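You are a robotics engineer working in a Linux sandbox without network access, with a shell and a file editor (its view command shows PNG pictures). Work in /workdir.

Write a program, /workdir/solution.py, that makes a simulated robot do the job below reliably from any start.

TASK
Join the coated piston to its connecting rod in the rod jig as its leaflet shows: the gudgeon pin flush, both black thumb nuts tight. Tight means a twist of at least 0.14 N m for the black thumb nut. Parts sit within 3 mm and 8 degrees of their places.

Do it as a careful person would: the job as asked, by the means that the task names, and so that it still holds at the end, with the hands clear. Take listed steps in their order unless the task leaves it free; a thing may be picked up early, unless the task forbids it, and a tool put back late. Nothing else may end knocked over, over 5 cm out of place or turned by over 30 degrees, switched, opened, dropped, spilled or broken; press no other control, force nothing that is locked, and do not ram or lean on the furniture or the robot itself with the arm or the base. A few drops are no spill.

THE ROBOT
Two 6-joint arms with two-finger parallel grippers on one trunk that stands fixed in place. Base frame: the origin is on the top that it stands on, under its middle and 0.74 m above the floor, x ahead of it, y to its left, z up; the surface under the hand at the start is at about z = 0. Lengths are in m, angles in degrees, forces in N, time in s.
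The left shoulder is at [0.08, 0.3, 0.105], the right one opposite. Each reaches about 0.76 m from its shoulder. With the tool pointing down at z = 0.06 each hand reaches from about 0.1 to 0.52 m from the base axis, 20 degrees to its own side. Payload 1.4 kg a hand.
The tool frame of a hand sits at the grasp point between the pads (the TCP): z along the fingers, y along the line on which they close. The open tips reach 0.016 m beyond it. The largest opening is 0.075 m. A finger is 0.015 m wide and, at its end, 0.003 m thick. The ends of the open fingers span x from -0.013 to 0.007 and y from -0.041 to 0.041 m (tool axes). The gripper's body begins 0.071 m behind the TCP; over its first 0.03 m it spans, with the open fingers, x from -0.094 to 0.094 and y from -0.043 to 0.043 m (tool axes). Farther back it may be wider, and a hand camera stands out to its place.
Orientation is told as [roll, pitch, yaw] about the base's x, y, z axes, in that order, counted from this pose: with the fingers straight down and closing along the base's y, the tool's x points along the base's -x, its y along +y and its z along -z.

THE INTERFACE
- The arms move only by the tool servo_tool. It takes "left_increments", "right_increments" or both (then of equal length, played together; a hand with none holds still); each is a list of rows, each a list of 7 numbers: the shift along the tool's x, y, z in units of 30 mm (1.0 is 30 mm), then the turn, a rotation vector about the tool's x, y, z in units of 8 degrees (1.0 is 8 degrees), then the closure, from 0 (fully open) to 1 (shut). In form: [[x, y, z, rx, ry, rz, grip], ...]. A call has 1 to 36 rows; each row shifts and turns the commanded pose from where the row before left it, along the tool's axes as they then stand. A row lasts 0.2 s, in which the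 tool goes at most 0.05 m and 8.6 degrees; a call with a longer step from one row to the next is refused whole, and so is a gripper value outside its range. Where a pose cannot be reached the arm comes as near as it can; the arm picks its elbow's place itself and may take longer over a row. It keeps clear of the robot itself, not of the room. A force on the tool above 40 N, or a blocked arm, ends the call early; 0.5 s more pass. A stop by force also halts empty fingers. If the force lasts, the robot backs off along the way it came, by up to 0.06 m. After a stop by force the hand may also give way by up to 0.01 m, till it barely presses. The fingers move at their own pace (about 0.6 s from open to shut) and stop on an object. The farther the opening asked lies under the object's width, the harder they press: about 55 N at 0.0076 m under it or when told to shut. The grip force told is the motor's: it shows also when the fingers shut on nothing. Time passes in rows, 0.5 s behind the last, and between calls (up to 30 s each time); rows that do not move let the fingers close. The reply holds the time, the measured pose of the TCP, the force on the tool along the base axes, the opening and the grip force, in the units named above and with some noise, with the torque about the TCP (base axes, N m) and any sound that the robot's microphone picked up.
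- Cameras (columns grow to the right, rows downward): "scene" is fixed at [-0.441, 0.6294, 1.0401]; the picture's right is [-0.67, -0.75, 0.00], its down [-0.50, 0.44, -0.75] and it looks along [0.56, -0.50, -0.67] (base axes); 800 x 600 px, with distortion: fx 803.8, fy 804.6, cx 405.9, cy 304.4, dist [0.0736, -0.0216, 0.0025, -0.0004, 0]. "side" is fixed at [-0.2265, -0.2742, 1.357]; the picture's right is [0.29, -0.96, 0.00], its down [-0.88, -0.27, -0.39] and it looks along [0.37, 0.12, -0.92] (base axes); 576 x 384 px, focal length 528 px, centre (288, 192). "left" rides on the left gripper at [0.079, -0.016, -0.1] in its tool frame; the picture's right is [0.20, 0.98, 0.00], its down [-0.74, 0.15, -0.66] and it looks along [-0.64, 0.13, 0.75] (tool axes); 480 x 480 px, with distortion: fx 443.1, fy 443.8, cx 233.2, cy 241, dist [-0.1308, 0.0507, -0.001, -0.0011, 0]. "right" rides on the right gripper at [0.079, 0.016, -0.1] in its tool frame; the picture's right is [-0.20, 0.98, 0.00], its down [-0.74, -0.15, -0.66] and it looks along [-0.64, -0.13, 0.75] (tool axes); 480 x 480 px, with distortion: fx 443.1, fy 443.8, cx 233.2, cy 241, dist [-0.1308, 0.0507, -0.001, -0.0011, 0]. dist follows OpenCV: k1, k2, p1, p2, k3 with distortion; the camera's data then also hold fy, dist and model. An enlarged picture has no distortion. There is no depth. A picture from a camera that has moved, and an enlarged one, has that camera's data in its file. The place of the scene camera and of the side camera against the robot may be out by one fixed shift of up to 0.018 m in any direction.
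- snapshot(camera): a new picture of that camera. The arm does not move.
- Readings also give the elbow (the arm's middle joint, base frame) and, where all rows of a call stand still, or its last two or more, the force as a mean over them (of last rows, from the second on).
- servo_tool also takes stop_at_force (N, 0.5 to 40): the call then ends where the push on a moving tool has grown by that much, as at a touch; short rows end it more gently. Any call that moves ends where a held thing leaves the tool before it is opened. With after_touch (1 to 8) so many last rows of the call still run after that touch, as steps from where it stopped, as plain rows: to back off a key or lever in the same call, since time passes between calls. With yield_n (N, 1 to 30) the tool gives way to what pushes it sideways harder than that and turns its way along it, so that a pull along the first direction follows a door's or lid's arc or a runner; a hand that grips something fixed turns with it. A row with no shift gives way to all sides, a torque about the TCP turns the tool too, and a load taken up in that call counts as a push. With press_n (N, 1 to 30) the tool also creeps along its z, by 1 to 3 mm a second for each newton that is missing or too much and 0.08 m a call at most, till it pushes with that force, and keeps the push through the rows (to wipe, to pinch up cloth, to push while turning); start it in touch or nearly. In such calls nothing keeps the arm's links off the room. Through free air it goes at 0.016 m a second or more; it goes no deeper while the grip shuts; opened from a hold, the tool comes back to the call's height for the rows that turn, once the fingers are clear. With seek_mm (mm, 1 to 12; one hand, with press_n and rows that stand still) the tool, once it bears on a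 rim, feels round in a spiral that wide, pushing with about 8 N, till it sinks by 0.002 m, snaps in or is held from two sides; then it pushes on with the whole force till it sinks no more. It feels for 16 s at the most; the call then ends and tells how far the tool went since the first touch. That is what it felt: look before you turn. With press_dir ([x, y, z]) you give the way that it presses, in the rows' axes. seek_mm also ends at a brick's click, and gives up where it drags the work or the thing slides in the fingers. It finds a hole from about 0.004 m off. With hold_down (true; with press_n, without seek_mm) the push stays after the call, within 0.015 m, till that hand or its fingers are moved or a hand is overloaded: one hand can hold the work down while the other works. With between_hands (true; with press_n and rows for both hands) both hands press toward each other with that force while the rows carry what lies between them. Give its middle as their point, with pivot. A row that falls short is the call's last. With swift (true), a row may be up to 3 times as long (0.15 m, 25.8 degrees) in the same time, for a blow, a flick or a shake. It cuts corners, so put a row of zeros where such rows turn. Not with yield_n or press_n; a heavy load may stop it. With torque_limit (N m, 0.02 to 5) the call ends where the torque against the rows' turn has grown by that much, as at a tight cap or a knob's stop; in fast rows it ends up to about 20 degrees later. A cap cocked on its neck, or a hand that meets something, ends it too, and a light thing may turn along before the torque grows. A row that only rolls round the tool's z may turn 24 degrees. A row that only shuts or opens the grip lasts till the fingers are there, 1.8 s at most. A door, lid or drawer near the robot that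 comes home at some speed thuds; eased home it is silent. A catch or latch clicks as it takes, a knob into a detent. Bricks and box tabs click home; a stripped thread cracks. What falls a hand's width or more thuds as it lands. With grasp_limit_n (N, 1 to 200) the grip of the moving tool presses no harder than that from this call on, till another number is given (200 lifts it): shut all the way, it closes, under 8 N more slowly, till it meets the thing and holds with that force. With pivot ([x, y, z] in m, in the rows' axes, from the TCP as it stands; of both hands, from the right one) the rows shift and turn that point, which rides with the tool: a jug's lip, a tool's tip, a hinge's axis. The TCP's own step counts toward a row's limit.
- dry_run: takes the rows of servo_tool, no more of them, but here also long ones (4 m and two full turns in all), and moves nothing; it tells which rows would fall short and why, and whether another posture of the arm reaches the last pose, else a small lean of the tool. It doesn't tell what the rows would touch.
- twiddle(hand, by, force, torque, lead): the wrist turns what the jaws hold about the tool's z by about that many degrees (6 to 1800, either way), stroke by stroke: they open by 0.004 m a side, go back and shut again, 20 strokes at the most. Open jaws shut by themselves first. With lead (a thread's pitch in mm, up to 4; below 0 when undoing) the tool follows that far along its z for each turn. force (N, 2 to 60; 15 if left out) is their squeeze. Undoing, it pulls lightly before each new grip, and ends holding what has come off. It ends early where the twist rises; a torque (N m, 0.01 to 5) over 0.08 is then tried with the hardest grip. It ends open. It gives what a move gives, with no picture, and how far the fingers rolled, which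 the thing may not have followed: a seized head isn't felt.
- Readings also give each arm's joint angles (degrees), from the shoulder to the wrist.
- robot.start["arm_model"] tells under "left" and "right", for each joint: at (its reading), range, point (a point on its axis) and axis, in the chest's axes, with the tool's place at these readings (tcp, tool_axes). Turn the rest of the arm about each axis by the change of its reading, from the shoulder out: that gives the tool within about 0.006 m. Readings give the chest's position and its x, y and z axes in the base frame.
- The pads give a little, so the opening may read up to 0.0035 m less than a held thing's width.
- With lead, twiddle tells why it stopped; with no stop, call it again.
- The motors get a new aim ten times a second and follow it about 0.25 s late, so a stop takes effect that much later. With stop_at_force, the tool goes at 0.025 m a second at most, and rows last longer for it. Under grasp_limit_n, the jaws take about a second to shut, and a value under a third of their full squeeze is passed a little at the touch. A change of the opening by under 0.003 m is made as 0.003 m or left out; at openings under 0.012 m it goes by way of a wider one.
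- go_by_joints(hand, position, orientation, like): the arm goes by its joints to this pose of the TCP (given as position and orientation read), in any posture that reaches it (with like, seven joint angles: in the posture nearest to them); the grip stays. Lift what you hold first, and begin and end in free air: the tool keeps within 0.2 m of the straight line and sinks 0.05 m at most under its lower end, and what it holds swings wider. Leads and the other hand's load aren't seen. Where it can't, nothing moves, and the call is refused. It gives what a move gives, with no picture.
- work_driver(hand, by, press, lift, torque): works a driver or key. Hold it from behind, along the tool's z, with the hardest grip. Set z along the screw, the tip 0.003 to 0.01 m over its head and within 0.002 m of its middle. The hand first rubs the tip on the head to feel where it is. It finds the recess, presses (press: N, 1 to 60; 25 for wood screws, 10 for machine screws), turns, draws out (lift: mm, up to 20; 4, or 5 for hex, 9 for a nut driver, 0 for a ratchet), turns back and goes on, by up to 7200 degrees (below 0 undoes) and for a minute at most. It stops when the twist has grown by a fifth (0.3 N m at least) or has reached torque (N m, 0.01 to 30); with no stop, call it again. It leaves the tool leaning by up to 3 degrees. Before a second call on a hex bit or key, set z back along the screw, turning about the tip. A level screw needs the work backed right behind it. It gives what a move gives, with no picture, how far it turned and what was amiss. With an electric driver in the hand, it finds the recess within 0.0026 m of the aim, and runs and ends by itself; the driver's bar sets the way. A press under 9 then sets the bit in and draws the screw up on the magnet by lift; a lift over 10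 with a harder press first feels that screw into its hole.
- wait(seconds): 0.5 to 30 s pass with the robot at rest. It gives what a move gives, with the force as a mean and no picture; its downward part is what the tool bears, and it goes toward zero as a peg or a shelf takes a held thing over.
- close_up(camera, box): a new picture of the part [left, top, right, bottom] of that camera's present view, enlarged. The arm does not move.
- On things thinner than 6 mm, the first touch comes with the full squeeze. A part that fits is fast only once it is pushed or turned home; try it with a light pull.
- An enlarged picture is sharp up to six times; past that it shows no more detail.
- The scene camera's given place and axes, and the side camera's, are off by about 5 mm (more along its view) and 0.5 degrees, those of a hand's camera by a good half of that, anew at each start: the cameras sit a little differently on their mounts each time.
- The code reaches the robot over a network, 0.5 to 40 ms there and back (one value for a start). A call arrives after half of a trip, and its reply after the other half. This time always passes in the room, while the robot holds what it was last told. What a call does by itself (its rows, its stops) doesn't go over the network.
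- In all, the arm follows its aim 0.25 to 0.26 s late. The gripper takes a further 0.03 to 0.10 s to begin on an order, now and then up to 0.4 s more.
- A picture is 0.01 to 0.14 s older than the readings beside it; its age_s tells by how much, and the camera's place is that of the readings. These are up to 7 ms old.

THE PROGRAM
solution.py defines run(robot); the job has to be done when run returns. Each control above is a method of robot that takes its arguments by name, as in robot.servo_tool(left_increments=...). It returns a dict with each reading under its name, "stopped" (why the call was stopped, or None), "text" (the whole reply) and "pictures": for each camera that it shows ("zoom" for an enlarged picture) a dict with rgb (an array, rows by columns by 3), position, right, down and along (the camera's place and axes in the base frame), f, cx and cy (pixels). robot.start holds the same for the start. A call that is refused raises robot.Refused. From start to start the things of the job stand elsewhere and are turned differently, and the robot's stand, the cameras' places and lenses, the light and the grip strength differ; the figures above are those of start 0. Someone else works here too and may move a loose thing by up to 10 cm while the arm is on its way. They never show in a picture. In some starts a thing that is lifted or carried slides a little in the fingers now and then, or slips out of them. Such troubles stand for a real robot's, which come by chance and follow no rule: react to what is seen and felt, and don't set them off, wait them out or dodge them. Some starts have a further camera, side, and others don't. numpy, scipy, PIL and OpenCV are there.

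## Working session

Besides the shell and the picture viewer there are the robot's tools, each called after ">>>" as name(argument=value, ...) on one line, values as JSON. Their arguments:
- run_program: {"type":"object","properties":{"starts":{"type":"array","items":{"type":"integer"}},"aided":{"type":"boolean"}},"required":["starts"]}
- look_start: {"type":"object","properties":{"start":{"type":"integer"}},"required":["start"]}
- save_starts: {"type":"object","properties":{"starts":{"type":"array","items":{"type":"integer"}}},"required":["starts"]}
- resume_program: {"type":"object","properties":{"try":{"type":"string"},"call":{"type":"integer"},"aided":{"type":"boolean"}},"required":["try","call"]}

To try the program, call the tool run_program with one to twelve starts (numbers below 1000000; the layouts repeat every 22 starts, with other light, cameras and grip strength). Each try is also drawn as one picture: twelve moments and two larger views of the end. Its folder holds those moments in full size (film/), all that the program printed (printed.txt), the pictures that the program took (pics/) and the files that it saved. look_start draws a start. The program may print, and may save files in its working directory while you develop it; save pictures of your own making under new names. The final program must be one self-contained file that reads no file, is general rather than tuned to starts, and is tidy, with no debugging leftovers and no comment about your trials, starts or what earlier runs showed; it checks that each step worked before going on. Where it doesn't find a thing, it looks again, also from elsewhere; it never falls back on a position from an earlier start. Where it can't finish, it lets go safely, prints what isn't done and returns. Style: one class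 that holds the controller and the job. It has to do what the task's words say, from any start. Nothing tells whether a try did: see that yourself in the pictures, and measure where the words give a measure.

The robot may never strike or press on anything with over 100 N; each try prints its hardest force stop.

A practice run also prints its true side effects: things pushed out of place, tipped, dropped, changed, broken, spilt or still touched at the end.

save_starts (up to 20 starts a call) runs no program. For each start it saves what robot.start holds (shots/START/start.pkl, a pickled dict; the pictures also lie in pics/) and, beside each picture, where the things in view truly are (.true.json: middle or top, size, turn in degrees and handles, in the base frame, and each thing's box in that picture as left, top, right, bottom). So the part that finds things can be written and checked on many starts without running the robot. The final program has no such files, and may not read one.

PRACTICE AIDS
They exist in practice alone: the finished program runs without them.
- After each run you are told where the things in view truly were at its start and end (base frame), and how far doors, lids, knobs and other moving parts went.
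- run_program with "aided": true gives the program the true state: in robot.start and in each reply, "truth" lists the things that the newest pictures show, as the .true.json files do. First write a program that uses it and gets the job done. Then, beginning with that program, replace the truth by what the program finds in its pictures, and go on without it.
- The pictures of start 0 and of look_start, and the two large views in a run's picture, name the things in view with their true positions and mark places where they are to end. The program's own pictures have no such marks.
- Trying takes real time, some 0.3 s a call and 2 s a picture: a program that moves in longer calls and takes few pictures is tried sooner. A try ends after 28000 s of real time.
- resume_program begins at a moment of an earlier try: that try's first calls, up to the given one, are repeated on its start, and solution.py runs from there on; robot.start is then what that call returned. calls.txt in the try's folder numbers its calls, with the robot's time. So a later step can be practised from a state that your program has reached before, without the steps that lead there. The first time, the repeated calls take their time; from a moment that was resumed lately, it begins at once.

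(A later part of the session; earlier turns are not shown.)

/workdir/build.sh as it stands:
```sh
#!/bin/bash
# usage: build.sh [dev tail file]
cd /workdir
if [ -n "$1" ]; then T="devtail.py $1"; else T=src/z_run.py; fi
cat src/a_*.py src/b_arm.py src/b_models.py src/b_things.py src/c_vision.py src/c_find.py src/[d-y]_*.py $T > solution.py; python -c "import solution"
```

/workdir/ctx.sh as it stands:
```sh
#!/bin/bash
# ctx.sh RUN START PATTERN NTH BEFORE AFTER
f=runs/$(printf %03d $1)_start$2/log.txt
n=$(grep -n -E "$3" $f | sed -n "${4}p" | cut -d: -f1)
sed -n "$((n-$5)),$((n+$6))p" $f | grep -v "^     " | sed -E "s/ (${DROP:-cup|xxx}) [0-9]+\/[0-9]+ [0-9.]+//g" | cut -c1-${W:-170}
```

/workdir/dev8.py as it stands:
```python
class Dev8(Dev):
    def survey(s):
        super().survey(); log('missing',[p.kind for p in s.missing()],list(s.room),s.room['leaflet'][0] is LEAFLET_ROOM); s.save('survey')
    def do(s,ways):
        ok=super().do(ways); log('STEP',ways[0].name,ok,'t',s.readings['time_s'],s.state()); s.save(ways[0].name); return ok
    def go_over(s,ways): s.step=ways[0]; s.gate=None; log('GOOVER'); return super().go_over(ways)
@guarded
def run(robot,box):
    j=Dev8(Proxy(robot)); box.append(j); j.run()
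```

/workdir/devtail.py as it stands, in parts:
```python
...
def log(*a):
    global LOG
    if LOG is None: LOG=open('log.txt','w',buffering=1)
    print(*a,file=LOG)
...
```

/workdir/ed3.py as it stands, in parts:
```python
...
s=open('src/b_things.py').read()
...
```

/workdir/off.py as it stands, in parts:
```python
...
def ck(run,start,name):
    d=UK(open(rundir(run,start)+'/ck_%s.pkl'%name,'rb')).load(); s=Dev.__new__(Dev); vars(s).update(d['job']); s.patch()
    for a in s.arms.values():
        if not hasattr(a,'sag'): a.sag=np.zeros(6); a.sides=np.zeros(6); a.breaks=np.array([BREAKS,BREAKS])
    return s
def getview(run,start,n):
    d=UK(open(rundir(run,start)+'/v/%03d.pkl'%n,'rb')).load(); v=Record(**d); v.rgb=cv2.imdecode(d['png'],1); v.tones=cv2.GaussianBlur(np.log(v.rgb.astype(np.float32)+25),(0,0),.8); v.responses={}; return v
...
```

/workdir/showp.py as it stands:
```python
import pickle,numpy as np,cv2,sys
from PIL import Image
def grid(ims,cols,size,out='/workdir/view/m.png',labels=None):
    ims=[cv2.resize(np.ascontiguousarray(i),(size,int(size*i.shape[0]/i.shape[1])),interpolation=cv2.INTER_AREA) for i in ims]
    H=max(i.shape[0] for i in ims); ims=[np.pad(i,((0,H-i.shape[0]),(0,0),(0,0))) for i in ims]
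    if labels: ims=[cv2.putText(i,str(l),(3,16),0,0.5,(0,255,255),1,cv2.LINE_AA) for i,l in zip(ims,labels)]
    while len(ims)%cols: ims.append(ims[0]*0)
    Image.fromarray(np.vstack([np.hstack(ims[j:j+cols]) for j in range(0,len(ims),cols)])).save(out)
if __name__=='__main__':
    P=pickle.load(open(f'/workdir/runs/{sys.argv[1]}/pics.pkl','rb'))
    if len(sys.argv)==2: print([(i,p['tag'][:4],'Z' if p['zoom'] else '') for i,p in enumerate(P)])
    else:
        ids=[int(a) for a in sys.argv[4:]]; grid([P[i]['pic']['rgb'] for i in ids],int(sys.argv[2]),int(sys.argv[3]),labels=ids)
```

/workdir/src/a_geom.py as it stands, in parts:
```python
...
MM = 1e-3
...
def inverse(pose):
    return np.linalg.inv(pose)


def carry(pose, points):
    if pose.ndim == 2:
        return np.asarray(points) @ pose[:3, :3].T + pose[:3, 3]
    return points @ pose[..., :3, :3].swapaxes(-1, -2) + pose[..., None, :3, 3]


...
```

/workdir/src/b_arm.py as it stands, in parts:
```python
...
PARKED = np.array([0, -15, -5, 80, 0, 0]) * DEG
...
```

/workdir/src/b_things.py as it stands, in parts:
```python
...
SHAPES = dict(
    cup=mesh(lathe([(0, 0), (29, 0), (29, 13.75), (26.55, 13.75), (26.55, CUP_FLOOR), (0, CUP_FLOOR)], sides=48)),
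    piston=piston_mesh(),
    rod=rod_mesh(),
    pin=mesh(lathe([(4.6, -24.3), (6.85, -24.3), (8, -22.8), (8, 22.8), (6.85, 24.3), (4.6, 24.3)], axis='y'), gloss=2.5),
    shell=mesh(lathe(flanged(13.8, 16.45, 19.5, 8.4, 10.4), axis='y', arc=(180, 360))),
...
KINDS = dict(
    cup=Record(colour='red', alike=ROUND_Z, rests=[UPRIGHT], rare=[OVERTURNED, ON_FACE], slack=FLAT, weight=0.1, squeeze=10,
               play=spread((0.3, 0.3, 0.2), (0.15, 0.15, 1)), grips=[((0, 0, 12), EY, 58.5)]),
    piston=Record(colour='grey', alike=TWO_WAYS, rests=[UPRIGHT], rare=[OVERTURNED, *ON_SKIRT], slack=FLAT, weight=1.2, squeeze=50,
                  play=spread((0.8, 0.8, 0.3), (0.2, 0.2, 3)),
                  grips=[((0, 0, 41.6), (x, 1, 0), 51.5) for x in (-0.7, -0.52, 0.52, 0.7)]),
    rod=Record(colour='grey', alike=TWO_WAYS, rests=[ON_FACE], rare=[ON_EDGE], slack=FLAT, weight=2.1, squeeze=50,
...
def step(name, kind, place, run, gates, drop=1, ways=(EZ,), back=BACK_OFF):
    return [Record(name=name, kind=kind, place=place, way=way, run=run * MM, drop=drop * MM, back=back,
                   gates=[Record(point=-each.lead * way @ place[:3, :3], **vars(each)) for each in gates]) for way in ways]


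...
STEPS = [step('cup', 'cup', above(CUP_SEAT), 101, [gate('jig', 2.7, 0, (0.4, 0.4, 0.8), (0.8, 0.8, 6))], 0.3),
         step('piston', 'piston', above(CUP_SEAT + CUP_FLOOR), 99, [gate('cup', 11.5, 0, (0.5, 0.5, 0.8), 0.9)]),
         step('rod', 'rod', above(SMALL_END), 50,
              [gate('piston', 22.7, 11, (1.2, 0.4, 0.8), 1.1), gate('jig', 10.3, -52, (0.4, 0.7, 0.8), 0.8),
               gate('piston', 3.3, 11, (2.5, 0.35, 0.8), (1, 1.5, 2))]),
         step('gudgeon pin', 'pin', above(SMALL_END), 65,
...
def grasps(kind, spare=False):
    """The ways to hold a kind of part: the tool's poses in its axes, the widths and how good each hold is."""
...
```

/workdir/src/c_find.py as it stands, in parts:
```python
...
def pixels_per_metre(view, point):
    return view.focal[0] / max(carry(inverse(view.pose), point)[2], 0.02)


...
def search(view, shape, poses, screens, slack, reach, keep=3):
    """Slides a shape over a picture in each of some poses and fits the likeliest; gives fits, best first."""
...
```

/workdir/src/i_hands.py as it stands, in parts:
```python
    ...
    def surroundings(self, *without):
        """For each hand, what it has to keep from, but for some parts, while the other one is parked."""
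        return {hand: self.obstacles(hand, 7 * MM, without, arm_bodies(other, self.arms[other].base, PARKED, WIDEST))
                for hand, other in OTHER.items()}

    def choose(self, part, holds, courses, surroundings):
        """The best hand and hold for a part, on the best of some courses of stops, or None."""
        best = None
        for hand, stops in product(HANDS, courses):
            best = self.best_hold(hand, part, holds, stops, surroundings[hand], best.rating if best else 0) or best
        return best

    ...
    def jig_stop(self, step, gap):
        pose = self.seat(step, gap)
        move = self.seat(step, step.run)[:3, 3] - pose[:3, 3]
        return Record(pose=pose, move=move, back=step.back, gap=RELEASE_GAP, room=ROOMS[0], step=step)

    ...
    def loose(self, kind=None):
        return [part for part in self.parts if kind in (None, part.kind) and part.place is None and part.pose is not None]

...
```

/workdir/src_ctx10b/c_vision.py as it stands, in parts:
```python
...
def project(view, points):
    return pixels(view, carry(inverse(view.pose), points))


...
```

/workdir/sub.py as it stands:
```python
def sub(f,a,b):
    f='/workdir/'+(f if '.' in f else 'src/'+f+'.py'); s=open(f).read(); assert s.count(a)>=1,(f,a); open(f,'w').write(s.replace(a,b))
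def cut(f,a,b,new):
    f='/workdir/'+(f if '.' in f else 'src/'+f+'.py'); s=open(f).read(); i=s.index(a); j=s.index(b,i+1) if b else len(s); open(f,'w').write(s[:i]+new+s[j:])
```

```bash
cd /workdir && (python t43.py 28:15 28:17 28:18 28:4 28:7 28:14 28:16 28:19 28:1 28:3 > o43a.txt 2>&1 &) ; python t43.py 28:5 28:6 27:0 27:2 27:8 27:9 27:10 27:11 27:12 27:13 > o43b.txt 2>&1; sleep 20; cat o43a.txt o43b.txt
```

```text
28:15 cup r17, piston r17(1.2), rod~ l16, rod l18, pin r19, push l9, push r9, shell r20, spool r22, shell r15, cap r19, nut r18, nut r18 37s
28:17 cup r17, piston r17(1.2), rod l18, pin r19, push l9, push r9, shell~ r20, shell r20, spool r20, shell r14, cap r19, nut r18, nut r18 52s
28:18 cup r17, piston r17(1.2), rod~ r19, rod l16, pin r19, push l9, push r9, shell~ r20, shell r20, spool~ r17, spool r22, shell r15, cap r20, nut r18, nut r18 52s
28:4 cup r17, piston l17(1.2), rod~ l19, rod l18, pin r19, push l9, push r9, shell r19, spool r19, shell r14, cap r19, nut r18, nut r17 47s
28:7 cup r17, piston~ l22, piston l17(1.2), rod l18, pin r19, push l9, push r9, shell r20, spool r18, shell r14, cap r19, nut r18, nut r18 53s
28:14 spool~ r20, cup r17, piston l15(1.2), rod~ l19, rod l18, pin r10, push l9, push r9, shell r20, spool r22, shell r14, cap r19, nut r18, nut r17 103s
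28:16 cup r17, piston r17(1.2), rod~ l17, rod l18, pin r19, push l9, push r9, shell r18, spool r22, shell r15, cap r18, nut r18, nut r18 33s
28:19 shell~ r20, cup r17, piston r17(1.2), rod~ l19, rod l18, pin r19, push l9, push r9, shell r20, spool r21, shell r15, cap r19, nut r18, nut r18 59s
28:5 cup r17, piston r17(1.2), rod l15, pin r19, push l9, push r9, shell r20, spool~ r18, spool r22, shell r15, cap~ r17, cap r19, nut r18, nut r17 52s
28:6 cup r17, piston l15(1.2), rod l18, pin r19, push l9, push r9, shell r19, spool r21, shell r14, cap r19, nut r17, nut r14 39s
27:0 cup r17, piston r17(1.2), rod l15, pin r17, push l9, push r9, shell r20, spool r19, shell r13, cap r12, nut r18, nut r18 39s
27:2 cup r17, piston r17(1.2), rod~ l17, rod l18, pin r18, push l9, push r9, shell r19, spool r22, shell r12, cap r20, nut r18, nut r18 48s
27:8 cup r17, piston~ l22, piston l17(1.2), rod l14, pin r17, push l9, push r9, shell r20, spool r22, shell r14, cap r19, nut r18, nut r18 58s
27:9 cup r17, piston r16(1.2), rod l16, !!a pin was not found, push l9, push r9, shell r20, spool r22, shell r15, cap r19, nut r18, nut r17 18s
27:10 cup r17, piston l17(1.2), rod l18, pin r18, push l9, push r8, shell r20, spool r21, shell r14, cap r19, nut r18, nut r18 52s
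27:11 cup r17, piston~ l22, piston l17(1.2), rod~ l19, rod l18, pin l19, push l9, push r9, shell r19, spool r21, shell r14, cap r19, nut r18, nut r15 49s
27:12 cup r17, piston r17(1.2), rod l17, pin r17, push l9, push r9, shell r18, spool r21, shell r12, cap r19, nut r18, nut r17 46s
27:13 cup r17, piston l17(1.2), rod~ l19, rod l18, pin r17, push l9, push r9, shell r19, spool r22, shell r14, cap r19, nut r17, nut r13 43s
```

```bash
cd /workdir && cat runs/02[678]_start*/log.txt | grep "PICK piston piston" | cut -c1-150 | awk '{print}' | sed -E 's/at \[[^]]*\] //' | head -30; cat > t87.py <<'E'
from off import *
solution.LOG=open('/dev/null','w')
j=ck(28,15,'cup'); j.errand=None
for a in j.arms.values(): a.read=PARKED.copy()
part=j.loose('piston')[0]; step=STEPS[1][0]; sur=j.surroundings(part)
for x in (0,.3,.42,.52,.6):
    KINDS['piston'].grips=[((0,0,41.6),(s*x,1,0),51.5) for s in (1,-1)]; grasps.cache_clear(); H=grasps('piston')
    for room in (1.2,1.6,2,2.5,3,4):
        stop=j.jig_stop(step,step.drop); stop.room=room*MM
        p=j.choose(part,H,[[stop]],sur)
        if p: t=p.tools[0]; print(x,room,p.hand,'%.1f'%p.rating,t[:3,3]*1e3,t[:3,2],t[:3,1],'tip z %.1f'%((t[:3,3]+t[:3,2]*.016)[2]*1e3),'w %.1f'%(p.width*1e3))
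E
python t87.py; cat o43a.txt o43b.txt | tail -3 | cut -c1-100; grep -n "^FINGER =" -A3 src/b_models.py
```

```text
PICK piston piston left 21.0 tilts [24, 25] tcp [-4.54  0.   44.63] z [ 0.42  0.   -0.91] x [-0.91  0.   -0.42] way [0. 0. 1
PICK piston piston left 18.1 tilts [44, 45] tcp [-7.28  0.   49.28] z [ 0.71  0.   -0.71] x [-0.71  0.   -0.71] way [0. 0. 1
PICK piston piston left 20.7 tilts [29, 30] tcp [-4.75  0.   44.22] z [ 0.5   0.   -0.87] x [-0.87  0.   -0.5 ] way [0. 0. 1
PICK piston piston right 21.6 tilts [9, 10] tcp [-3.7   0.   45.71] z [ 0.17  0.   -0.98] x [-0.98  0.   -0.17] way [0. 0. 1
PICK piston piston left 20.6 tilts [29, 30] tcp [-4.75  0.   44.22] z [ 0.5   0.   -0.87] x [-0.87  0.   -0.5 ] way [0. 0. 1
PICK piston piston left 20.6 tilts [29, 30] tcp [-4.75  0.   44.22] z [ 0.5   0.   -0.87] x [-0.87  0.   -0.5 ] way [0. 0. 1
PICK piston piston right 21.5 tilts [17, 15] tcp [-4.01  0.   45.38] z [ 0.26  0.   -0.97] x [-0.97  0.   -0.26] way [0. 0. 1.]
PICK piston piston right 21.5 tilts [15, 15] tcp [-4.01  0.   44.98] z [ 0.26  0.   -0.97] x [-0.97  0.   -0.26] way [0. 0. 
PICK piston piston right 20.5 tilts [14, 15] tcp [-4.01  0.   44.98] z [ 0.26  0.   -0.97] x [-0.97  0.   -0.26] way [0. 0. 
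PICK piston piston left 18.8 tilts [18, 20] tcp [-4.29  0.   44.61] z [ 0.34  0.   -0.94] x [-0.94  0.   -0.34] way [0. 0. 1
PICK piston piston right 21.5 tilts [15, 15] tcp [-4.01  0.   44.98] z [ 0.26  0.   -0.97] x [-0.97  0.   -0.26] way [0. 0. 
PICK piston piston left 16.9 tilts [9, 10] tcp [-1.44  0.   49.77] z [ 0.17 -0.   -0.98] x [ 0.98 -0.    0.17] way [0. 0. 1.
PICK piston piston right 17.5 tilts [30, 30] tcp [-4.75  0.   43.82] z [ 0.5   0.   -0.87] x [-0.87  0.   -0.5 ] way [0. 0. 
PICK piston piston right 21.5 tilts [10, 10] tcp [-3.7   0.   45.31] z [ 0.17  0.   -0.98] x [-0.98  0.   -0.17] way [0. 0. 
PICK piston piston right 21.7 tilts [10, 10] tcp [-3.7   0.   45.31] z [ 0.17  0.   -0.98] x [-0.98  0.   -0.17] way [0. 0. 
PICK piston piston left 19.4 tilts [5, 5] tcp [ 2.61 -0.   46.15] z [ 0.09 -0.   -1.  ] x [ 1.   -0.    0.09] way [0. 0. 1.]
PICK piston piston right 18.5 tilts [30, 30] tcp [-4.75  0.   43.82] z [ 0.5   0.   -0.87] x [-0.87  0.   -0.5 ] way [0. 0. 
PICK piston piston left 19.6 tilts [19, 20] tcp [-4.29  0.   44.61] z [ 0.34  0.   -0.94] x [-0.94  0.   -0.34] way [0. 0. 1
PICK piston piston left 19.5 tilts [5, 5] tcp [ 2.61 -0.   46.15] z [ 0.09 -0.   -1.  ] x [ 1.   -0.    0.09] way [0. 0. 1.]
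PICK piston piston right 17.4 tilts [30, 30] tcp [-4.75  0.   43.82] z [ 0.5   0.   -0.87] x [-0.87  0.   -0.5 ] way [0. 0. 
PICK piston piston right 21.5 tilts [10, 10] tcp [-3.7   0.   45.31] z [ 0.17  0.   -0.98] x [-0.98  0.   -0.17] way [0. 0. 
PICK piston piston right 21.5 tilts [14, 15] tcp [-4.01  0.   44.98] z [ 0.26  0.   -0.97] x [-0.97  0.   -0.26] way [0. 0. 
PICK piston piston right 21.5 tilts [18, 15] tcp [-4.01  0.   44.98] z [ 0.26  0.   -0.97] x [-0.97  0.   -0.26] way [0. 0. 
PICK piston piston right 21.7 tilts [10, 10] tcp [-3.7   0.   45.31] z [ 0.17  0.   -0.98] x [-0.98  0.   -0.17] way [0. 0. 
PICK piston piston right 19.6 tilts [15, 15] tcp [-4.01  0.   44.98] z [ 0.26  0.   -0.97] x [-0.97  0.   -0.26] way [0. 0. 
PICK piston piston left 15.3 tilts [39, 40] tcp [-6.62  0.   49.49] z [ 0.64  0.   -0.77] x [-0.77  0.   -0.64] way [0. 0. 1
PICK piston piston left 15.9 tilts [54, 55] tcp [-10.16   0.    45.05] z [ 0.82  0.   -0.57] x [-0.57  0.   -0.82] way [0. 0
PICK piston piston left 19.3 tilts [5, 5] tcp [ 2.61 -0.   46.15] z [ 0.09 -0.   -1.  ] x [ 1.   -0.    0.09] way [0. 0. 1.]
PICK piston piston right 21.6 tilts [9, 10] tcp [-3.7   0.   45.31] z [ 0.17  0.   -0.98] x [-0.98  0.   -0.17] way [0. 0. 1
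PICK piston piston left 18.5 tilts [20, 20] tcp [-4.29  0.   44.61] z [ 0.34  0.   -0.94] x [-0.94  0.   -0.34] way [0. 0. 1
0 1.2 right 14.8 [-4.01  0.   44.98] [ 0.26  0.   -0.97] [0. 1. 0.] tip z 29.5 w 51.6
0 1.6 right 14.8 [-4.01  0.   44.98] [ 0.26  0.   -0.97] [0. 1. 0.] tip z 29.5 w 51.6
0 2 right 14.8 [-4.01  0.   44.98] [ 0.26  0.   -0.97] [0. 1. 0.] tip z 29.5 w 51.6
0 2.5 right 14.8 [-4.01  0.   44.98] [ 0.26  0.   -0.97] [0. 1. 0.] tip z 29.5 w 51.6
0 3 right 14.8 [-4.01  0.   44.98] [ 0.26  0.   -0.97] [0. 1. 0.] tip z 29.5 w 51.6
0 4 right 14.8 [-4.01  0.   44.98] [ 0.26  0.   -0.97] [0. 1. 0.] tip z 29.5 w 51.6
0.3 1.2 right 14.0 [-4.11  1.23 44.61] [ 0.33 -0.1  -0.94] [0.29 0.96 0.  ] tip z 29.6 w 51.6
0.3 1.6 right 14.0 [-4.11  1.23 44.61] [ 0.33 -0.1  -0.94] [0.29 0.96 0.  ] tip z 29.6 w 51.6
0.3 2 right 14.0 [-4.11  1.23 44.61] [ 0.33 -0.1  -0.94] [0.29 0.96 0.  ] tip z 29.6 w 51.6
0.3 2.5 right 14.0 [-4.11  1.23 44.61] [ 0.33 -0.1  -0.94] [0.29 0.96 0.  ] tip z 29.6 w 51.6
0.3 3 right 14.0 [-4.11  1.23 44.61] [ 0.33 -0.1  -0.94] [0.29 0.96 0.  ] tip z 29.6 w 51.6
0.3 4 right 14.0 [-4.11  1.23 44.61] [ 0.33 -0.1  -0.94] [0.29 0.96 0.  ] tip z 29.6 w 51.6
0.42 1.2 right 12.7 [-3.96  1.66 44.61] [ 0.32 -0.13 -0.94] [0.39 0.92 0.  ] tip z 29.6 w 51.6
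0.42 1.6 right 12.7 [-3.96  1.66 44.61] [ 0.32 -0.13 -0.94] [0.39 0.92 0.  ] tip z 29.6 w 51.6
0.42 2 right 12.7 [-3.96  1.66 44.61] [ 0.32 -0.13 -0.94] [0.39 0.92 0.  ] tip z 29.6 w 51.6
0.42 2.5 right 12.7 [-3.96  1.66 44.61] [ 0.32 -0.13 -0.94] [0.39 0.92 0.  ] tip z 29.6 w 51.6
0.42 3 right 12.7 [-3.96  1.66 44.61] [ 0.32 -0.13 -0.94] [0.39 0.92 0.  ] tip z 29.6 w 51.6
0.52 1.2 right 11.5 [-3.81  1.98 44.61] [ 0.3  -0.16 -0.94] [0.46 0.89 0.  ] tip z 29.6 w 51.5
0.52 1.6 right 10.0 [-5.63 -2.93 50.25] [ 0.3   0.16 -0.94] [-0.46  0.89  0.  ] tip z 35.2 w 51.5
27:11 cup r17, piston~ l22, piston l17(1.2), rod~ l19, rod l18, pin l19, push l9, push r9, shell r19
27:12 cup r17, piston r17(1.2), rod l17, pin r17, push l9, push r9, shell r18, spool r21, shell r12,
27:13 cup r17, piston l17(1.2), rod~ l19, rod l18, pin r17, push l9, push r9, shell r19, spool r22, 
4:FINGER = [(15.3, -6.4, 4.2, 0.0, 3.0, 3.0), (2.3, -20.1, 4.9, 0.5, 3.9, 4.9), (-12.9, -32.3, 5.6, 1.1, 5.5, 6.9),
5-          (-38.0, -52.5, 6.7, 2.0, 12.8, 16.0), (-56.8, -70.0, 7.6, 2.7, 23.8, 23.8),
6-          (-63.9, -88.0, 7.9, 2.9, 23.8, 23.8)]
7-
```

```bash
cd /workdir && python - <<'E'
from sub import *
sub('b_things',"for x in (-0.7, -0.52, 0.52, 0.7)]","for x in (-0.42, -0.33, 0.33, 0.42)]")
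E
./build.sh dev8.py; ls runs/028_start16 | head -30 | tr '\n' ' '; for s in 1 3 5 6 14 16 19; do echo "== $s"; grep -A12 "STEP gudgeon pin" runs/028_start$s/log.txt | tail -12 | grep -E "piston|gudgeon pin  *\[|rod  "; grep -c PUSH runs/028_start$s/log.txt; done; tail -32 runs/028_start16/log.txt | sed -E "s/ (cup|jig|she|spo|cap|nut) [0-9]+\/[0-9]+ [0-9.]+//g" | cut -c1-140 | head -20
```

```text
calls.txt ck_cap.pkl ck_cup.pkl ck_far_nut.pkl ck_gudgeon_pin.pkl ck_journal.pkl ck_lower_shell.pkl ck_near_nut.pkl ck_piston.pkl ck_rod.pkl ck_survey.pkl ck_upper_shell.pkl film film.png log.txt pics printed.txt pulses.pkl solution.py v == 1
     piston      [-1.02  0.70  0.11 |-0.07  0.08 -0.55]
     rod         [-1.10  1.04  0.06 | 0.43  1.10 -0.15]
     gudgeon pin [-1.19  0.11 -0.18 | 0.22 -0.18 -1.01]
2
== 3
     piston      [-0.14 -0.01  0.05 | 0.06  0.10 -0.22]
     rod         [ 0.02  0.32 -0.06 |-0.31  0.19  0.55]
     gudgeon pin [-0.12  0.62 -0.25 | 0.15 -0.00  0.52]
3
== 5
     piston      [ 0.06 -0.18  0.10 |-0.05 -0.03 -0.60]
     rod         [ 0.06 -0.32  0.18 |-0.40  0.83 -0.03]
     gudgeon pin [ 0.88  0.27  0.47 |-0.26  0.11 -0.89]
2
== 6
     piston      [ 0.99  0.01  0.04 |-0.14  0.14 -0.12]
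     rod         [ 0.21  0.41 -0.07 | 0.16 -0.47  0.65]
     gudgeon pin [ 0.81  0.71 -0.30 | 0.16  0.17 -0.02]
2
== 14
     piston      [-0.83  0.16 -0.19 |-0.23 -0.13 -0.37]
     rod         [-0.66  0.34  0.12 | 0.07  0.26  0.78]
     gudgeon pin [-0.71  0.67 -0.56 | 0.19 -0.06 -0.34]
2
== 16
     piston      [-0.70  0.05 -0.08 |-0.11  0.01 -0.29]
     rod         [-0.64 -0.23 -0.05 |-0.36  0.25  0.25]
     gudgeon pin [-0.90  0.06  0.05 | 0.16  0.04  0.16]
2
== 19
     piston      [ 0.02  0.10 -0.06 |-0.09  0.18 -0.15]
     rod         [-0.14  0.17 -0.16 | 0.34  0.98  0.04]
     gudgeon pin [-0.40  0.84  0.24 |-0.06  0.08 -0.02]
2
  #482 r [-0.00 -0.00 -29.35 | 0.00  0.00 -0.00]  rod 68/201 0.3 pis 58/766 0.2
  settle True 8 4.3 -> [-0.02 -0.08  0.53 |-1.70  0.81 -0.44] F [0.0, -1.0, -0.9]
  #483 l   pis 64/237 0.5
  #484 r   rod 65/202 1.0 pis 60/768 0.2
 pushed 
     cup         [-0.18 -0.24  0.03 |-0.01 -0.03  0.17]
     piston      [-0.67 -0.01 -0.07 |-0.14 -0.01 -0.33]
     rod         [-0.65 -0.21 -0.06 |-0.33  0.26  0.22]
     lower shell [ 0.51  0.69 -0.25 | 0.37  0.64  0.89]
     journal     [-0.22  0.75 -0.02 |-0.19 -0.02 -0.40]
     upper shell [ 0.68  0.09 -0.39 | 0.02 -0.24  0.59]
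     cap         [ 0.07 -0.42 -0.31 |-0.25  0.80 -0.12]
     far nut     [ 0.31  0.79  0.06 |-0.43 -0.05 -0.13]
     near nut    [ 1.17  0.03  0.55 | 0.36  0.40  0.06]
  #485 l [-0.06 -0.22  0.02 | 0.05 -0.00 -0.06]  pis 64/274 0.2
  #486 r [-0.09 -0.19  0.03 | 0.64 -0.04 -0.23]  pis 59/906 0.2 rod 65/184 0.6 pin 45/68 3.3
  #487 l [-0.08 -0.21  0.05 | 0.61 -0.04 -0.25]  pis 61/275 0.6
  #488 r [-0.10 -0.01  0.08 | 0.66 -0.04 -0.26]  pis 57/906 0.0 rod 66/185 0.1 pin 46/80 1.6
  #489 l [-0.10 -0.27  0.07 | 0.08 -0.01  0.25]  pis 61/274 0.1 pin 83/53 0.9
  #490 r [-0.21 -0.05  0.13 | 0.27  0.03  0.45]  pis 57/889 0.0 rod 66/186 0.1 pin 49/80 1.4
```

```bash
cd /workdir && W=150 DROP="cup|jig|she|spo|cap|nut" ./ctx.sh 28 16 "GOOVER" 2 0 22; python off.py -p 28 3 480 16:489,490,486
```

```text
GOOVER
 watcher True az -73 el 50 d 174
 watcher True az 131 el 40 d 303
  #475 l [ 0.77  0.14  0.06 |-0.10 -0.04  0.08]  pis 62/634 0.5 rod 50/324 0.8 !pin* 35/103 3.1
  #476 r [ 0.45 -1.30 -0.14 | 0.17  0.06 -0.19]  pis 58/803 0.5 rod 57/406 0.9 pin 73/113 5.7
  #477 l [ 0.46 -1.31 -0.11 | 0.12  0.05 -0.17]  pis 62/638 0.6 rod 51/299 0.1
  #478 r [ 0.43 -1.46 -0.13 | 0.15  0.02 -0.20]  pis 59/781 0.1 rod 58/397 0.1 pin 73/114 1.0
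 open_up pin right 9.3 room 2.0 1s
  grip right 11.5 -> 11.6 0.1
 watcher True az 173 el 26 d 262
 PUSH right gap 1.5 beyond 0.0 z [ 0.    0.71 -0.71]
  #479 l [ 0.00  0.00 -29.35 | 0.00 -0.00 -0.00]  pis 62/242 0.7
  #480 r [ 0.00  0.00 -29.35 | 0.00 -0.00 -0.00]  rod 66/169 0.7 pis 58/756 0.5
  settle True 2 10.9 -> [ 0.28  0.40 -1.01 |-2.33 -0.48 -0.59] F [-1.0, -0.7, -0.2]
  #481 l   rod 67/76 0.6 pis 64/249 0.3
  #482 r [-0.00 -0.00 -29.35 | 0.00  0.00 -0.00]  rod 68/201 0.3 pis 58/766 0.2
  settle True 8 4.3 -> [-0.02 -0.08  0.53 |-1.70  0.81 -0.44] F [0.0, -1.0, -0.9]
  #483 l   pis 64/237 0.5
  #484 r   rod 65/202 1.0 pis 60/768 0.2
 pushed 
```

View /workdir/view/m.png

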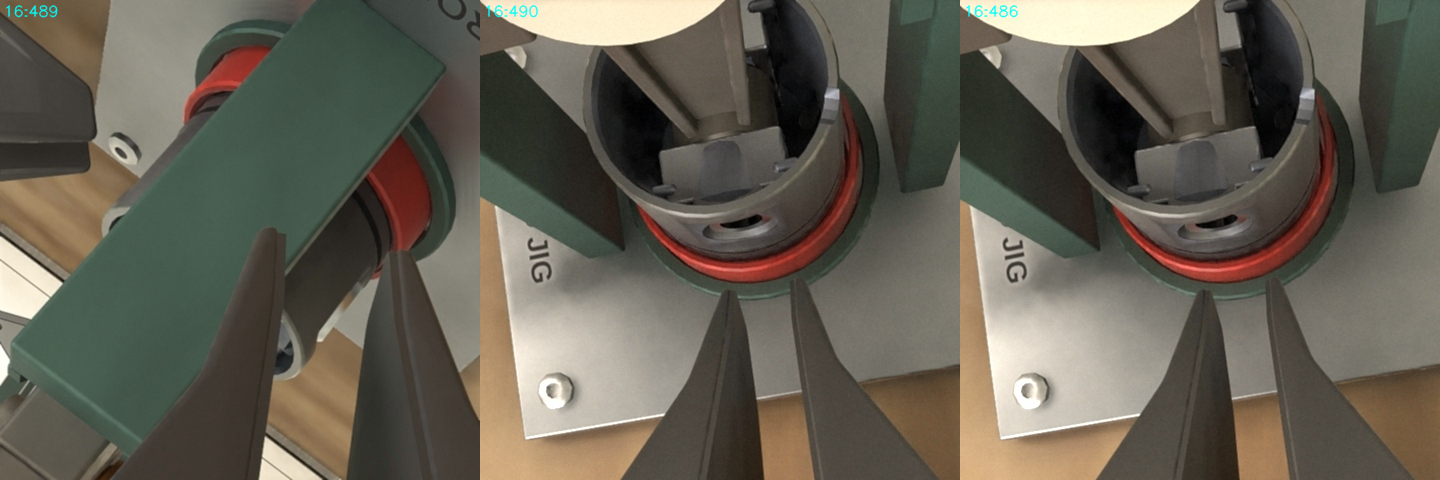

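```bash
cd /workdir && cat off.py | tail -22 | cut -c1-220; python - <<'E'
from off import *
import cv2
out=[]
for n in (475,476,490):
    v=getview(28,16,n); P=[p for s,p in v.things if s is SHAPES['piston']][0]
    sy=np.sign((inverse(P)@v.pose)[1,3]); c=project(v,carry(P,np.array([0,sy*.024,.02935]))); h=int(.02*pixels_per_metre(v,P[:3,3]))
    x,y=c.astype(int); im=cv2.resize(v.rgb[max(y-h,0):y+h,max(x-h,0):x+h],(480,480),interpolation=cv2.INTER_CUBIC); out.append(im)
cv2.imwrite('view/m.png',np.hstack(out)[...,::-1])
E
```

```text
def rundir(run,start): return glob.glob('/workdir/runs/%03d_start%d*'%(run,start))[0] if not glob.glob('/workdir/runs/%03d_start%d'%(run,start)) else '/workdir/runs/%03d_start%d'%(run,start)
def ck(run,start,name):
    d=UK(open(rundir(run,start)+'/ck_%s.pkl'%name,'rb')).load(); s=Dev.__new__(Dev); vars(s).update(d['job']); s.patch()
    for a in s.arms.values():
        if not hasattr(a,'sag'): a.sag=np.zeros(6); a.sides=np.zeros(6); a.breaks=np.array([BREAKS,BREAKS])
    return s
def getview(run,start,n):
    d=UK(open(rundir(run,start)+'/v/%03d.pkl'%n,'rb')).load(); v=Record(**d); v.rgb=cv2.imdecode(d['png'],1); v.tones=cv2.GaussianBlur(np.log(v.rgb.astype(np.float32)+25),(0,0),.8); v.responses={}; return v
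def draw(v,plain=False,spacing=7):
    img=v.rgb.copy()
    if not plain:
        B=[(sh,v.pose@T) for k,r,s,sh,T in v.drawn]
        for (k,r,s,sh,T),b in zip(v.drawn,B):
            P,A=visible_edges(v,[b],[x for x in v.things if not(x[0] is sh and np.linalg.norm(x[1][:3,3]-b[1][:3,3])<.01 and angle_between(x[1][:3,2],b[1][:3,2])<90)],spacing)
            for u,w in project(v,P): cv2.circle(img,(int(u*16),int(w*16)),12,(0,255,0) if r else (255,0,0),-1,cv2.LINE_AA,4)
    return img
if __name__=='__main__':
    a=sys.argv; plain='-p' in a; a=[x for x in a if x!='-p']; run,cols,size=map(int,a[1:4]); ims=[];lab=[]
    for x in a[4:]:
        st,ns=x.split(':')
        for n in ns.split(','): ims.append(draw(getview(run,int(st),int(n)),plain)); lab.append('%s:%s'%(st,n))
    grid(ims,cols,size,labels=lab)
```

View /workdir/view/m.png

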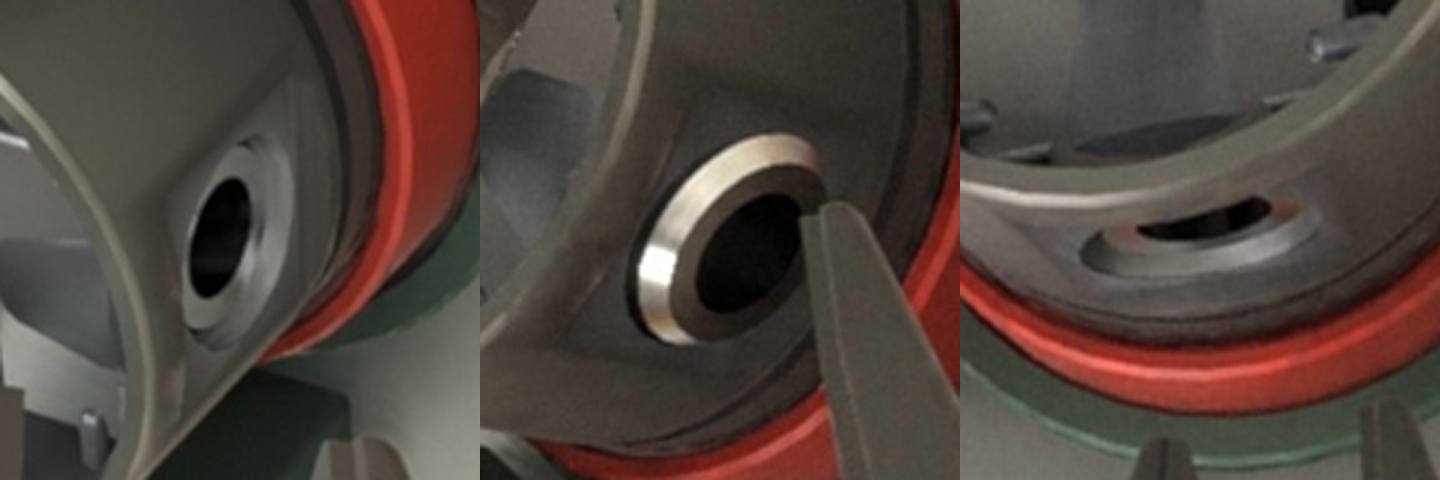

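```bash
cd /workdir && cat > t88.py <<'E'
import re,glob,sys
for f in sorted(sum([glob.glob('runs/%s_start*/log.txt'%r) for r in sys.argv[1:]],[])):
    out=''; on=False
    for l in open(f):
        if l.startswith(' PUSH'): out+='\n    '+l.strip()[:60]+' ::'; on=False
        if l.startswith(' pushed'): on=True
        if l.startswith('GOOVER'): on='go'; out+='\n    GO'
        if l.startswith('STEP'): on=False
        if on and l.startswith('  #'):
            m=re.search(r'#\d+ (.) \[ *(\S+) +(\S+) .* (!?pin\*? \S+) (\S+)$',l)
            if m: out+=' %s %s(%s)'%(m[1],m[3],m[4].replace('pin','').strip())
    if out: print(f[5:-8],out.replace('\n    GO\n','\n'))
E
python t88.py 028 027 | cut -c1-210
```

```text
027_start0 
    PUSH left gap 18.0 beyond 0.0 z [ 0.01 -0.82 -0.57] :: l 0.24(72/137) r 0.07(80/51) l 0.05(71/142) r 0.03(76/54) l 0.01(73/142) r 0.01(68/16)
    GO l -0.03(!* 44/92) r -0.60(79/107) l -0.68(72/64) r -0.68(79/104) r -0.70(79/108) r -0.73(78/110)
027_start10 
    PUSH left gap 19.4 beyond 0.0 z [ 0.08 -0.82 -0.57] :: l 0.33(75/113) l 0.36(74/118) l 0.37(74/117)
    GO l -0.91(67/91) r -0.74(69/118) l -0.76(71/93) r -0.76(70/117) l -0.79(68/94) r -0.78(72/118) l -0.78(68/94) r -0.74(73/120)
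027_start11 
    PUSH right gap 21.2 beyond 0.0 z [ 0.01  0.82 -0.58] :: r -0.36(70/96) r -0.37(73/96) r -0.46(73/100)
    GO l 1.89(63/115) l 2.04(62/125)
    PUSH left gap 2.0 beyond 0.0 z [-0.02 -0.82 -0.57] :: l 0.08(73/104) l 0.07(75/102) l 0.17(75/100)
027_start12 
    PUSH left gap 20.5 beyond 0.0 z [-0.28 -0.94 -0.17] :: l -0.65(55/131) l -0.72(54/133) l -0.79(53/134)
    GO l -1.14(59/83) r -0.87(81/129) r -0.85(81/128)
    PUSH right gap 0.9 beyond 0.0 z [ 0.02  0.82 -0.57] :: r 0.20(73/141) r 0.18(76/137) r 0.07(77/137)
027_start13 
    PUSH left gap 21.0 beyond 0.0 z [-0.01 -0.82 -0.57] :: l 0.01(69/99) l 0.07(71/100) l 0.12(73/98)
    GO l -1.27(61/12) r -1.22(74/112) r -1.19(73/117)
    PUSH right gap 1.2 beyond 0.0 z [ 0.01  0.82 -0.58] :: l -0.08(67/83) r -0.12(73/124) l -0.11(65/78) r -0.11(74/127) l -0.08(68/81) r -0.08(75/127)
027_start2 
    PUSH left gap 19.9 beyond 0.0 z [-0.04 -0.82 -0.57] :: l 0.12(69/93) l 0.29(67/93) l 0.31(66/91)
    GO l -1.00(* 64/118) r -1.43(74/120) r -1.49(72/126)
    PUSH right gap 1.5 beyond 0.0 z [-0.1   0.77 -0.63] :: r 0.88(77/64)
    PUSH left gap 0.9 beyond 0.0 z [-0.31 -0.94 -0.17] :: l -0.27(55/133) r -0.34(83/61) l -0.33(56/133) r -0.33(66/13) l -0.38(57/135) r -0.35(72/20)
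027_start8 
    PUSH right gap 29.5 beyond 0.0 z [ 0.11  0.82 -0.57] :: l 0.35(59/66) r 0.38(69/125) l 0.35(61/36) r 0.35(71/124) l 0.32(62/36) r 0.32(69/124)
    GO l 0.05(55/77) r 0.58(51/7) r 0.72(79/79) l 0.86(75/162) r 0.44(* 69/165) l 0.70(77/167) r 0.61(72/161)
027_start9 
    PUSH left gap 19.8 beyond 0.0 z [ 0.   -0.82 -0.57] :: l -0.30(73/55) r 0.07(74/99) l 0.08(74/70) r 0.04(76/96) l 0.02(76/69) r 0.01(79/96)
    GO l -0.62(68/92) r -0.69(72/106) l -1.92(* 65/104) r -2.18(72/108)
    PUSH right gap 2.2 beyond 0.0 z [ 0.01  0.82 -0.58] :: r 0.55(73/119) r 0.51(68/121) r 0.58(70/120)
028_start1 
    PUSH left gap 21.6 beyond 0.0 z [ 0.02 -0.82 -0.57] :: l -0.58(77/105) l -0.55(76/105) l -0.62(76/92)
    GO l -0.88(78/98) r -1.12(80/117) l -1.11(76/101) r -1.14(78/115)
    PUSH right gap 1.1 beyond 0.0 z [ 0.01  0.82 -0.57] :: l -0.33(53/40) r -0.30(72/121) l -0.31(55/17) r -0.32(70/122) l -0.63(51/7) r -0.63(70/123)
028_start14 
    PUSH left gap 19.1 beyond 0.0 z [ 0.02 -0.82 -0.57] :: l 0.07(71/107) l 0.14(75/107) l 0.14(74/108)
    GO l -1.86(55/92) r -1.23(78/105) r -1.19(77/108)
    PUSH right gap 1.2 beyond 0.0 z [ 0.01  0.82 -0.58] :: l 0.45(58/56) r 0.43(70/126) l 0.44(59/43) r 0.43(71/125) r 0.39(69/126)
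028_start16 
    PUSH left gap 20.4 beyond 0.0 z [-0.   -0.82 -0.57] :: l 0.06(73/97) l 0.16(73/98) l 0.33(74/101)
    GO l 0.14(!* 35/103) r -1.30(73/113) r -1.46(73/114)
    PUSH right gap 1.5 beyond 0.0 z [ 0.    0.71 -0.71] :: r -0.19(45/68) r -0.01(46/80) l -0.27(83/53) r -0.05(49/80)
028_start17 
    PUSH left gap 19.5 beyond 0.0 z [ 0.   -0.82 -0.58] :: l 0.29(75/103) l 0.28(74/104) l 0.31(75/104)
028_start18 
    PUSH left gap 21.0 beyond 0.0 z [-0.31 -0.93 -0.17] :: l -0.75(70/89) l -0.72(67/101) l -0.73(66/97)
028_start19 
    PUSH left gap 21.2 beyond 0.0 z [-0.3  -0.87 -0.38] :: l -0.26(61/107) r -0.83(59/34)
    PUSH right gap 0.8 beyond 0.0 z [-0.29  0.82 -0.49] :: r -0.13(74/108) r -0.15(75/109) r -0.29(75/110)
    GO l 0.69(81/66) r 0.89(67/106) l 0.71(80/70) r 0.73(68/110) l 0.72(79/79) r 0.72(67/111) l 0.67(79/87) r 0.70(68/104)
028_start3 
    PUSH right gap 20.5 beyond 0.0 z [ 0.    0.82 -0.57] :: l 0.20(65/63) r 0.20(72/139) l 0.21(65/59) r 0.21(72/139) l -0.17(83/57) r -0.09(70/138)
    GO l 0.46(82/94) r 1.07(67/104) l 1.08(82/96)
    PUSH left gap 1.1 beyond 0.0 z [-0.01 -0.82 -0.57] :: l -0.15(73/103) r -0.83(62/64)
    PUSH right gap 0.8 beyond 0.0 z [-0.    0.82 -0.58] :: l -0.14(68/59) r -0.14(73/131) l 0.40(69/78) r 0.39(75/134) l 0.59(63/86) r 0.66(76/135)
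028_start4 
    PUSH left gap 19.1 beyond 0.0 z [-0.01 -0.82 -0.58] :: l -0.07(75/102) l -0.11(75/105) l -0.16(76/104)
028_start5 
    PUSH left gap 21.2 beyond 0.0 z [-0.32 -0.93 -0.17] :: l -0.63(* 55/103) l 0.81(50/102) r 0.44(53/34) l 0.54(51/99) r -0.32(53/62)
    GO l -0.26(48/94) r -0.62(77/109) l -0.61(!* 34/5) r -0.61(77/108) l 0.93(* 45/144) r 1.12(75/164) l 0.43(46/101) r 0.16(77/165) l -1.30(52/129)
    PUSH right gap 1.3 beyond 0.0 z [-0.11  0.77 -0.63] :: l -0.02(73/85) r 0.28(47/78) l 0.29(72/87) r 0.33(47/88) l 0.42(74/90) r 0.43(48/96)
028_start6 
    PUSH left gap 18.6 beyond 0.0 z [-0.02 -0.82 -0.57] :: l 0.08(76/111) l 0.07(75/109) l -0.04(77/110)
    GO l -1.17(69/67) r -1.07(76/117) r -1.04(77/117)
    PUSH right gap 1.0 beyond 0.0 z [ 0.01  0.82 -0.58] :: l 0.28(82/32) r 0.29(76/114) l 0.65(77/32) r 0.65(74/114) r 0.64(74/114)
```

```bash
cd /workdir && sed -n '/^def fit(/,/^def /p' src/c_vision.py | head -50; sed -n '/^def visible_edges(/,/^def /p' src/c_vision.py; sed -n '/^def lathe/,/^def block/p' src/a_geom.py; sed -n '/^def mesh/,/^def /p' src/a_geom.py
```

```text
def fit(views, bodies, screens, pivot, slack, reaches=(12, 6, 3), start=np.eye(4), spacing=5):
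    """Moves bodies as one till their edges lie on the pictures' edges.

    The slack tells how far they may be from where they are given, as a twist in the pivot's axes.
    The result holds the move, the share of the edges that were found and the twist's covariance."""
    twist = pose_twist(inverse(pivot) @ start @ pivot)
    prior = np.diag(1 / np.square(slack)) if np.ndim(slack) == 1 else np.linalg.inv(slack)
    information, found = prior, np.zeros(0)
    for reach in reaches:
        move = pivot @ twist_pose(twist) @ inverse(pivot)
        scans = []
        for view in views:
            points, along = visible_edges(view, [(shape, move @ pose) for shape, pose in bodies], screens, spacing)
            if len(points):
                spots, normals = edge_pixels(view, points, along)
                scans.append((*nearby_edges(view, spots, normals, reach),
                              edge_jacobian(view, move @ pivot, points, normals)))
        if not scans:
            break
        offsets, strengths, jacobian = (np.concatenate(each) for each in zip(*scans))
        step = np.zeros(6)
        for width in np.geomspace(reach * 0.7, max(reach * 0.3, 1.2), 5):
            gaps, weights = match_edges(offsets, strengths, jacobian @ step, width)
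            weighted = jacobian.T * weights / (0.7 * width) ** 2
            information = weighted @ jacobian + prior
            step += np.linalg.solve(information, weighted @ gaps - prior @ (twist + step))
        found = match_edges(offsets, strengths, jacobian @ step, 2.5)[1]
        twist = pose_twist(twist_pose(twist) @ twist_pose(step))
    return Record(move=pivot @ twist_pose(twist) @ inverse(pivot), twist=twist, count=len(found),
                  score=found.sum() / (len(found) + 5), covariance=np.linalg.inv(information))


def responses(view, shrink):
def visible_edges(view, bodies, screens, spacing):
    """Edge points and directions of some bodies in the room's axes; screens only hide them."""
    triangles = front_triangles(view, list(bodies) + list(screens) + view.screens)
    points, along = [], []
    for shape, pose in bodies:
        samples = edge_samples(view, shape, pose, spacing, triangles)
        points.append(carry(pose, samples.points))
        along.append(samples.along @ pose[:3, :3].T)
    return np.concatenate(points), np.concatenate(along)


def edge_pixels(view, points, along):
def lathe(profile, axis='z', at=(0, 0, 0), arc=None, sides=32):
    """Turns a (radius, length) profile about an axis, all round or over an arc in degrees."""
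    radius, length = np.array(profile, float).T
    angles = np.linspace(*arc, sides // 2 + 1) if arc else np.arange(sides) * 360 / sides
    sections = [np.insert(np.outer(radius, [np.cos(a), np.sin(a)]), 'xyz'.index(axis), length, axis=1)
                for a in angles * DEG]
    return sweep(np.array(sections) + at, profile if arc else None)


def tube(inner, outer, start, end, **where):
    return lathe([(inner, start), (outer, start), (outer, end), (inner, end)], **where)


def hull(points):
    points = np.array(points, float) * MM
    faces = ConvexHull(points).simplices
    a, b, c = points[faces].transpose(1, 0, 2)
    inward = np.sum(np.cross(b - a, c - a) * (a - points.mean(0)), axis=1) < 0
    faces[inward] = faces[inward, ::-1]
    return points, faces


def mesh(*solids, gloss=1.0):
    """Joins solids and lists the edges that can show in a picture: creases and possible outlines.

    Gloss tells how many times less sure than usual these edges are, where the surface mirrors what lies round it."""
    points, faces = np.zeros((0, 3)), np.zeros((0, 3), int)
    for solid_points, solid_faces in solids:
        if np.linalg.det(solid_points[solid_faces]).sum() < 0:
            solid_faces = solid_faces[:, ::-1]
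        points, faces = np.r_[points, solid_points], np.r_[faces, solid_faces + len(points)]
    a, b, c = points[faces].transpose(1, 0, 2)
    normals = np.cross(b - a, c - a)
    areas = np.linalg.norm(normals, axis=1) / 2
    faces, normals, areas = faces[areas > 1e-12], unit(normals[areas > 1e-12]), areas[areas > 1e-12]
    ends = np.sort(np.stack([faces, np.roll(faces, -1, axis=1)], axis=2).reshape(-1, 2), axis=1)
    order = np.lexsort(ends.T)
    shared = np.flatnonzero((ends[order[1:]] == ends[order[:-1]]).all(1))
    edges, sides = ends[order[shared]], np.c_[order[shared], order[shared + 1]] // 3
    bend = np.sum(normals[sides[:, 0]] * normals[sides[:, 1]], axis=1)
    keep = bend < np.cos(1 * DEG)
    low, high = points.min(0), points.max(0)
    return Record(gloss=gloss, points=points, faces=faces, normals=normals, areas=areas, edges=edges[keep], sides=sides[keep],
                  crease=bend[keep] < np.cos(32 * DEG), middle=(low + high) / 2, clouds={},
                  radius=np.linalg.norm(points - (low + high) / 2, axis=1).max())


def surface_points(shape, spacing):
    """Points spread over a mesh, about a spacing apart, with its corners."""
    rng = np.random.default_rng(0)
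    count = int(6 * shape.areas.sum() / spacing ** 2)
    chosen = shape.faces[rng.choice(len(shape.faces), count, p=shape.areas / shape.areas.sum())]
    points = np.r_[shape.points, np.einsum('ij,ijk->ik', rng.dirichlet([1, 1, 1], count), shape.points[chosen])]
    return points[np.unique(np.round(points / spacing), axis=0, return_index=True)[1]]
def mesh(*solids, gloss=1.0):
    """Joins solids and lists the edges that can show in a picture: creases and possible outlines.

    Gloss tells how many times less sure than usual these edges are, where the surface mirrors what lies round it."""
    points, faces = np.zeros((0, 3)), np.zeros((0, 3), int)
    for solid_points, solid_faces in solids:
        if np.linalg.det(solid_points[solid_faces]).sum() < 0:
            solid_faces = solid_faces[:, ::-1]
        points, faces = np.r_[points, solid_points], np.r_[faces, solid_faces + len(points)]
    a, b, c = points[faces].transpose(1, 0, 2)
    normals = np.cross(b - a, c - a)
    areas = np.linalg.norm(normals, axis=1) / 2
    faces, normals, areas = faces[areas > 1e-12], unit(normals[areas > 1e-12]), areas[areas > 1e-12]
    ends = np.sort(np.stack([faces, np.roll(faces, -1, axis=1)], axis=2).reshape(-1, 2), axis=1)
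    order = np.lexsort(ends.T)
    shared = np.flatnonzero((ends[order[1:]] == ends[order[:-1]]).all(1))
    edges, sides = ends[order[shared]], np.c_[order[shared], order[shared + 1]] // 3
    bend = np.sum(normals[sides[:, 0]] * normals[sides[:, 1]], axis=1)
    keep = bend < np.cos(1 * DEG)
    low, high = points.min(0), points.max(0)
    return Record(gloss=gloss, points=points, faces=faces, normals=normals, areas=areas, edges=edges[keep], sides=sides[keep],
                  crease=bend[keep] < np.cos(32 * DEG), middle=(low + high) / 2, clouds={},
                  radius=np.linalg.norm(points - (low + high) / 2, axis=1).max())


def surface_points(shape, spacing):
```

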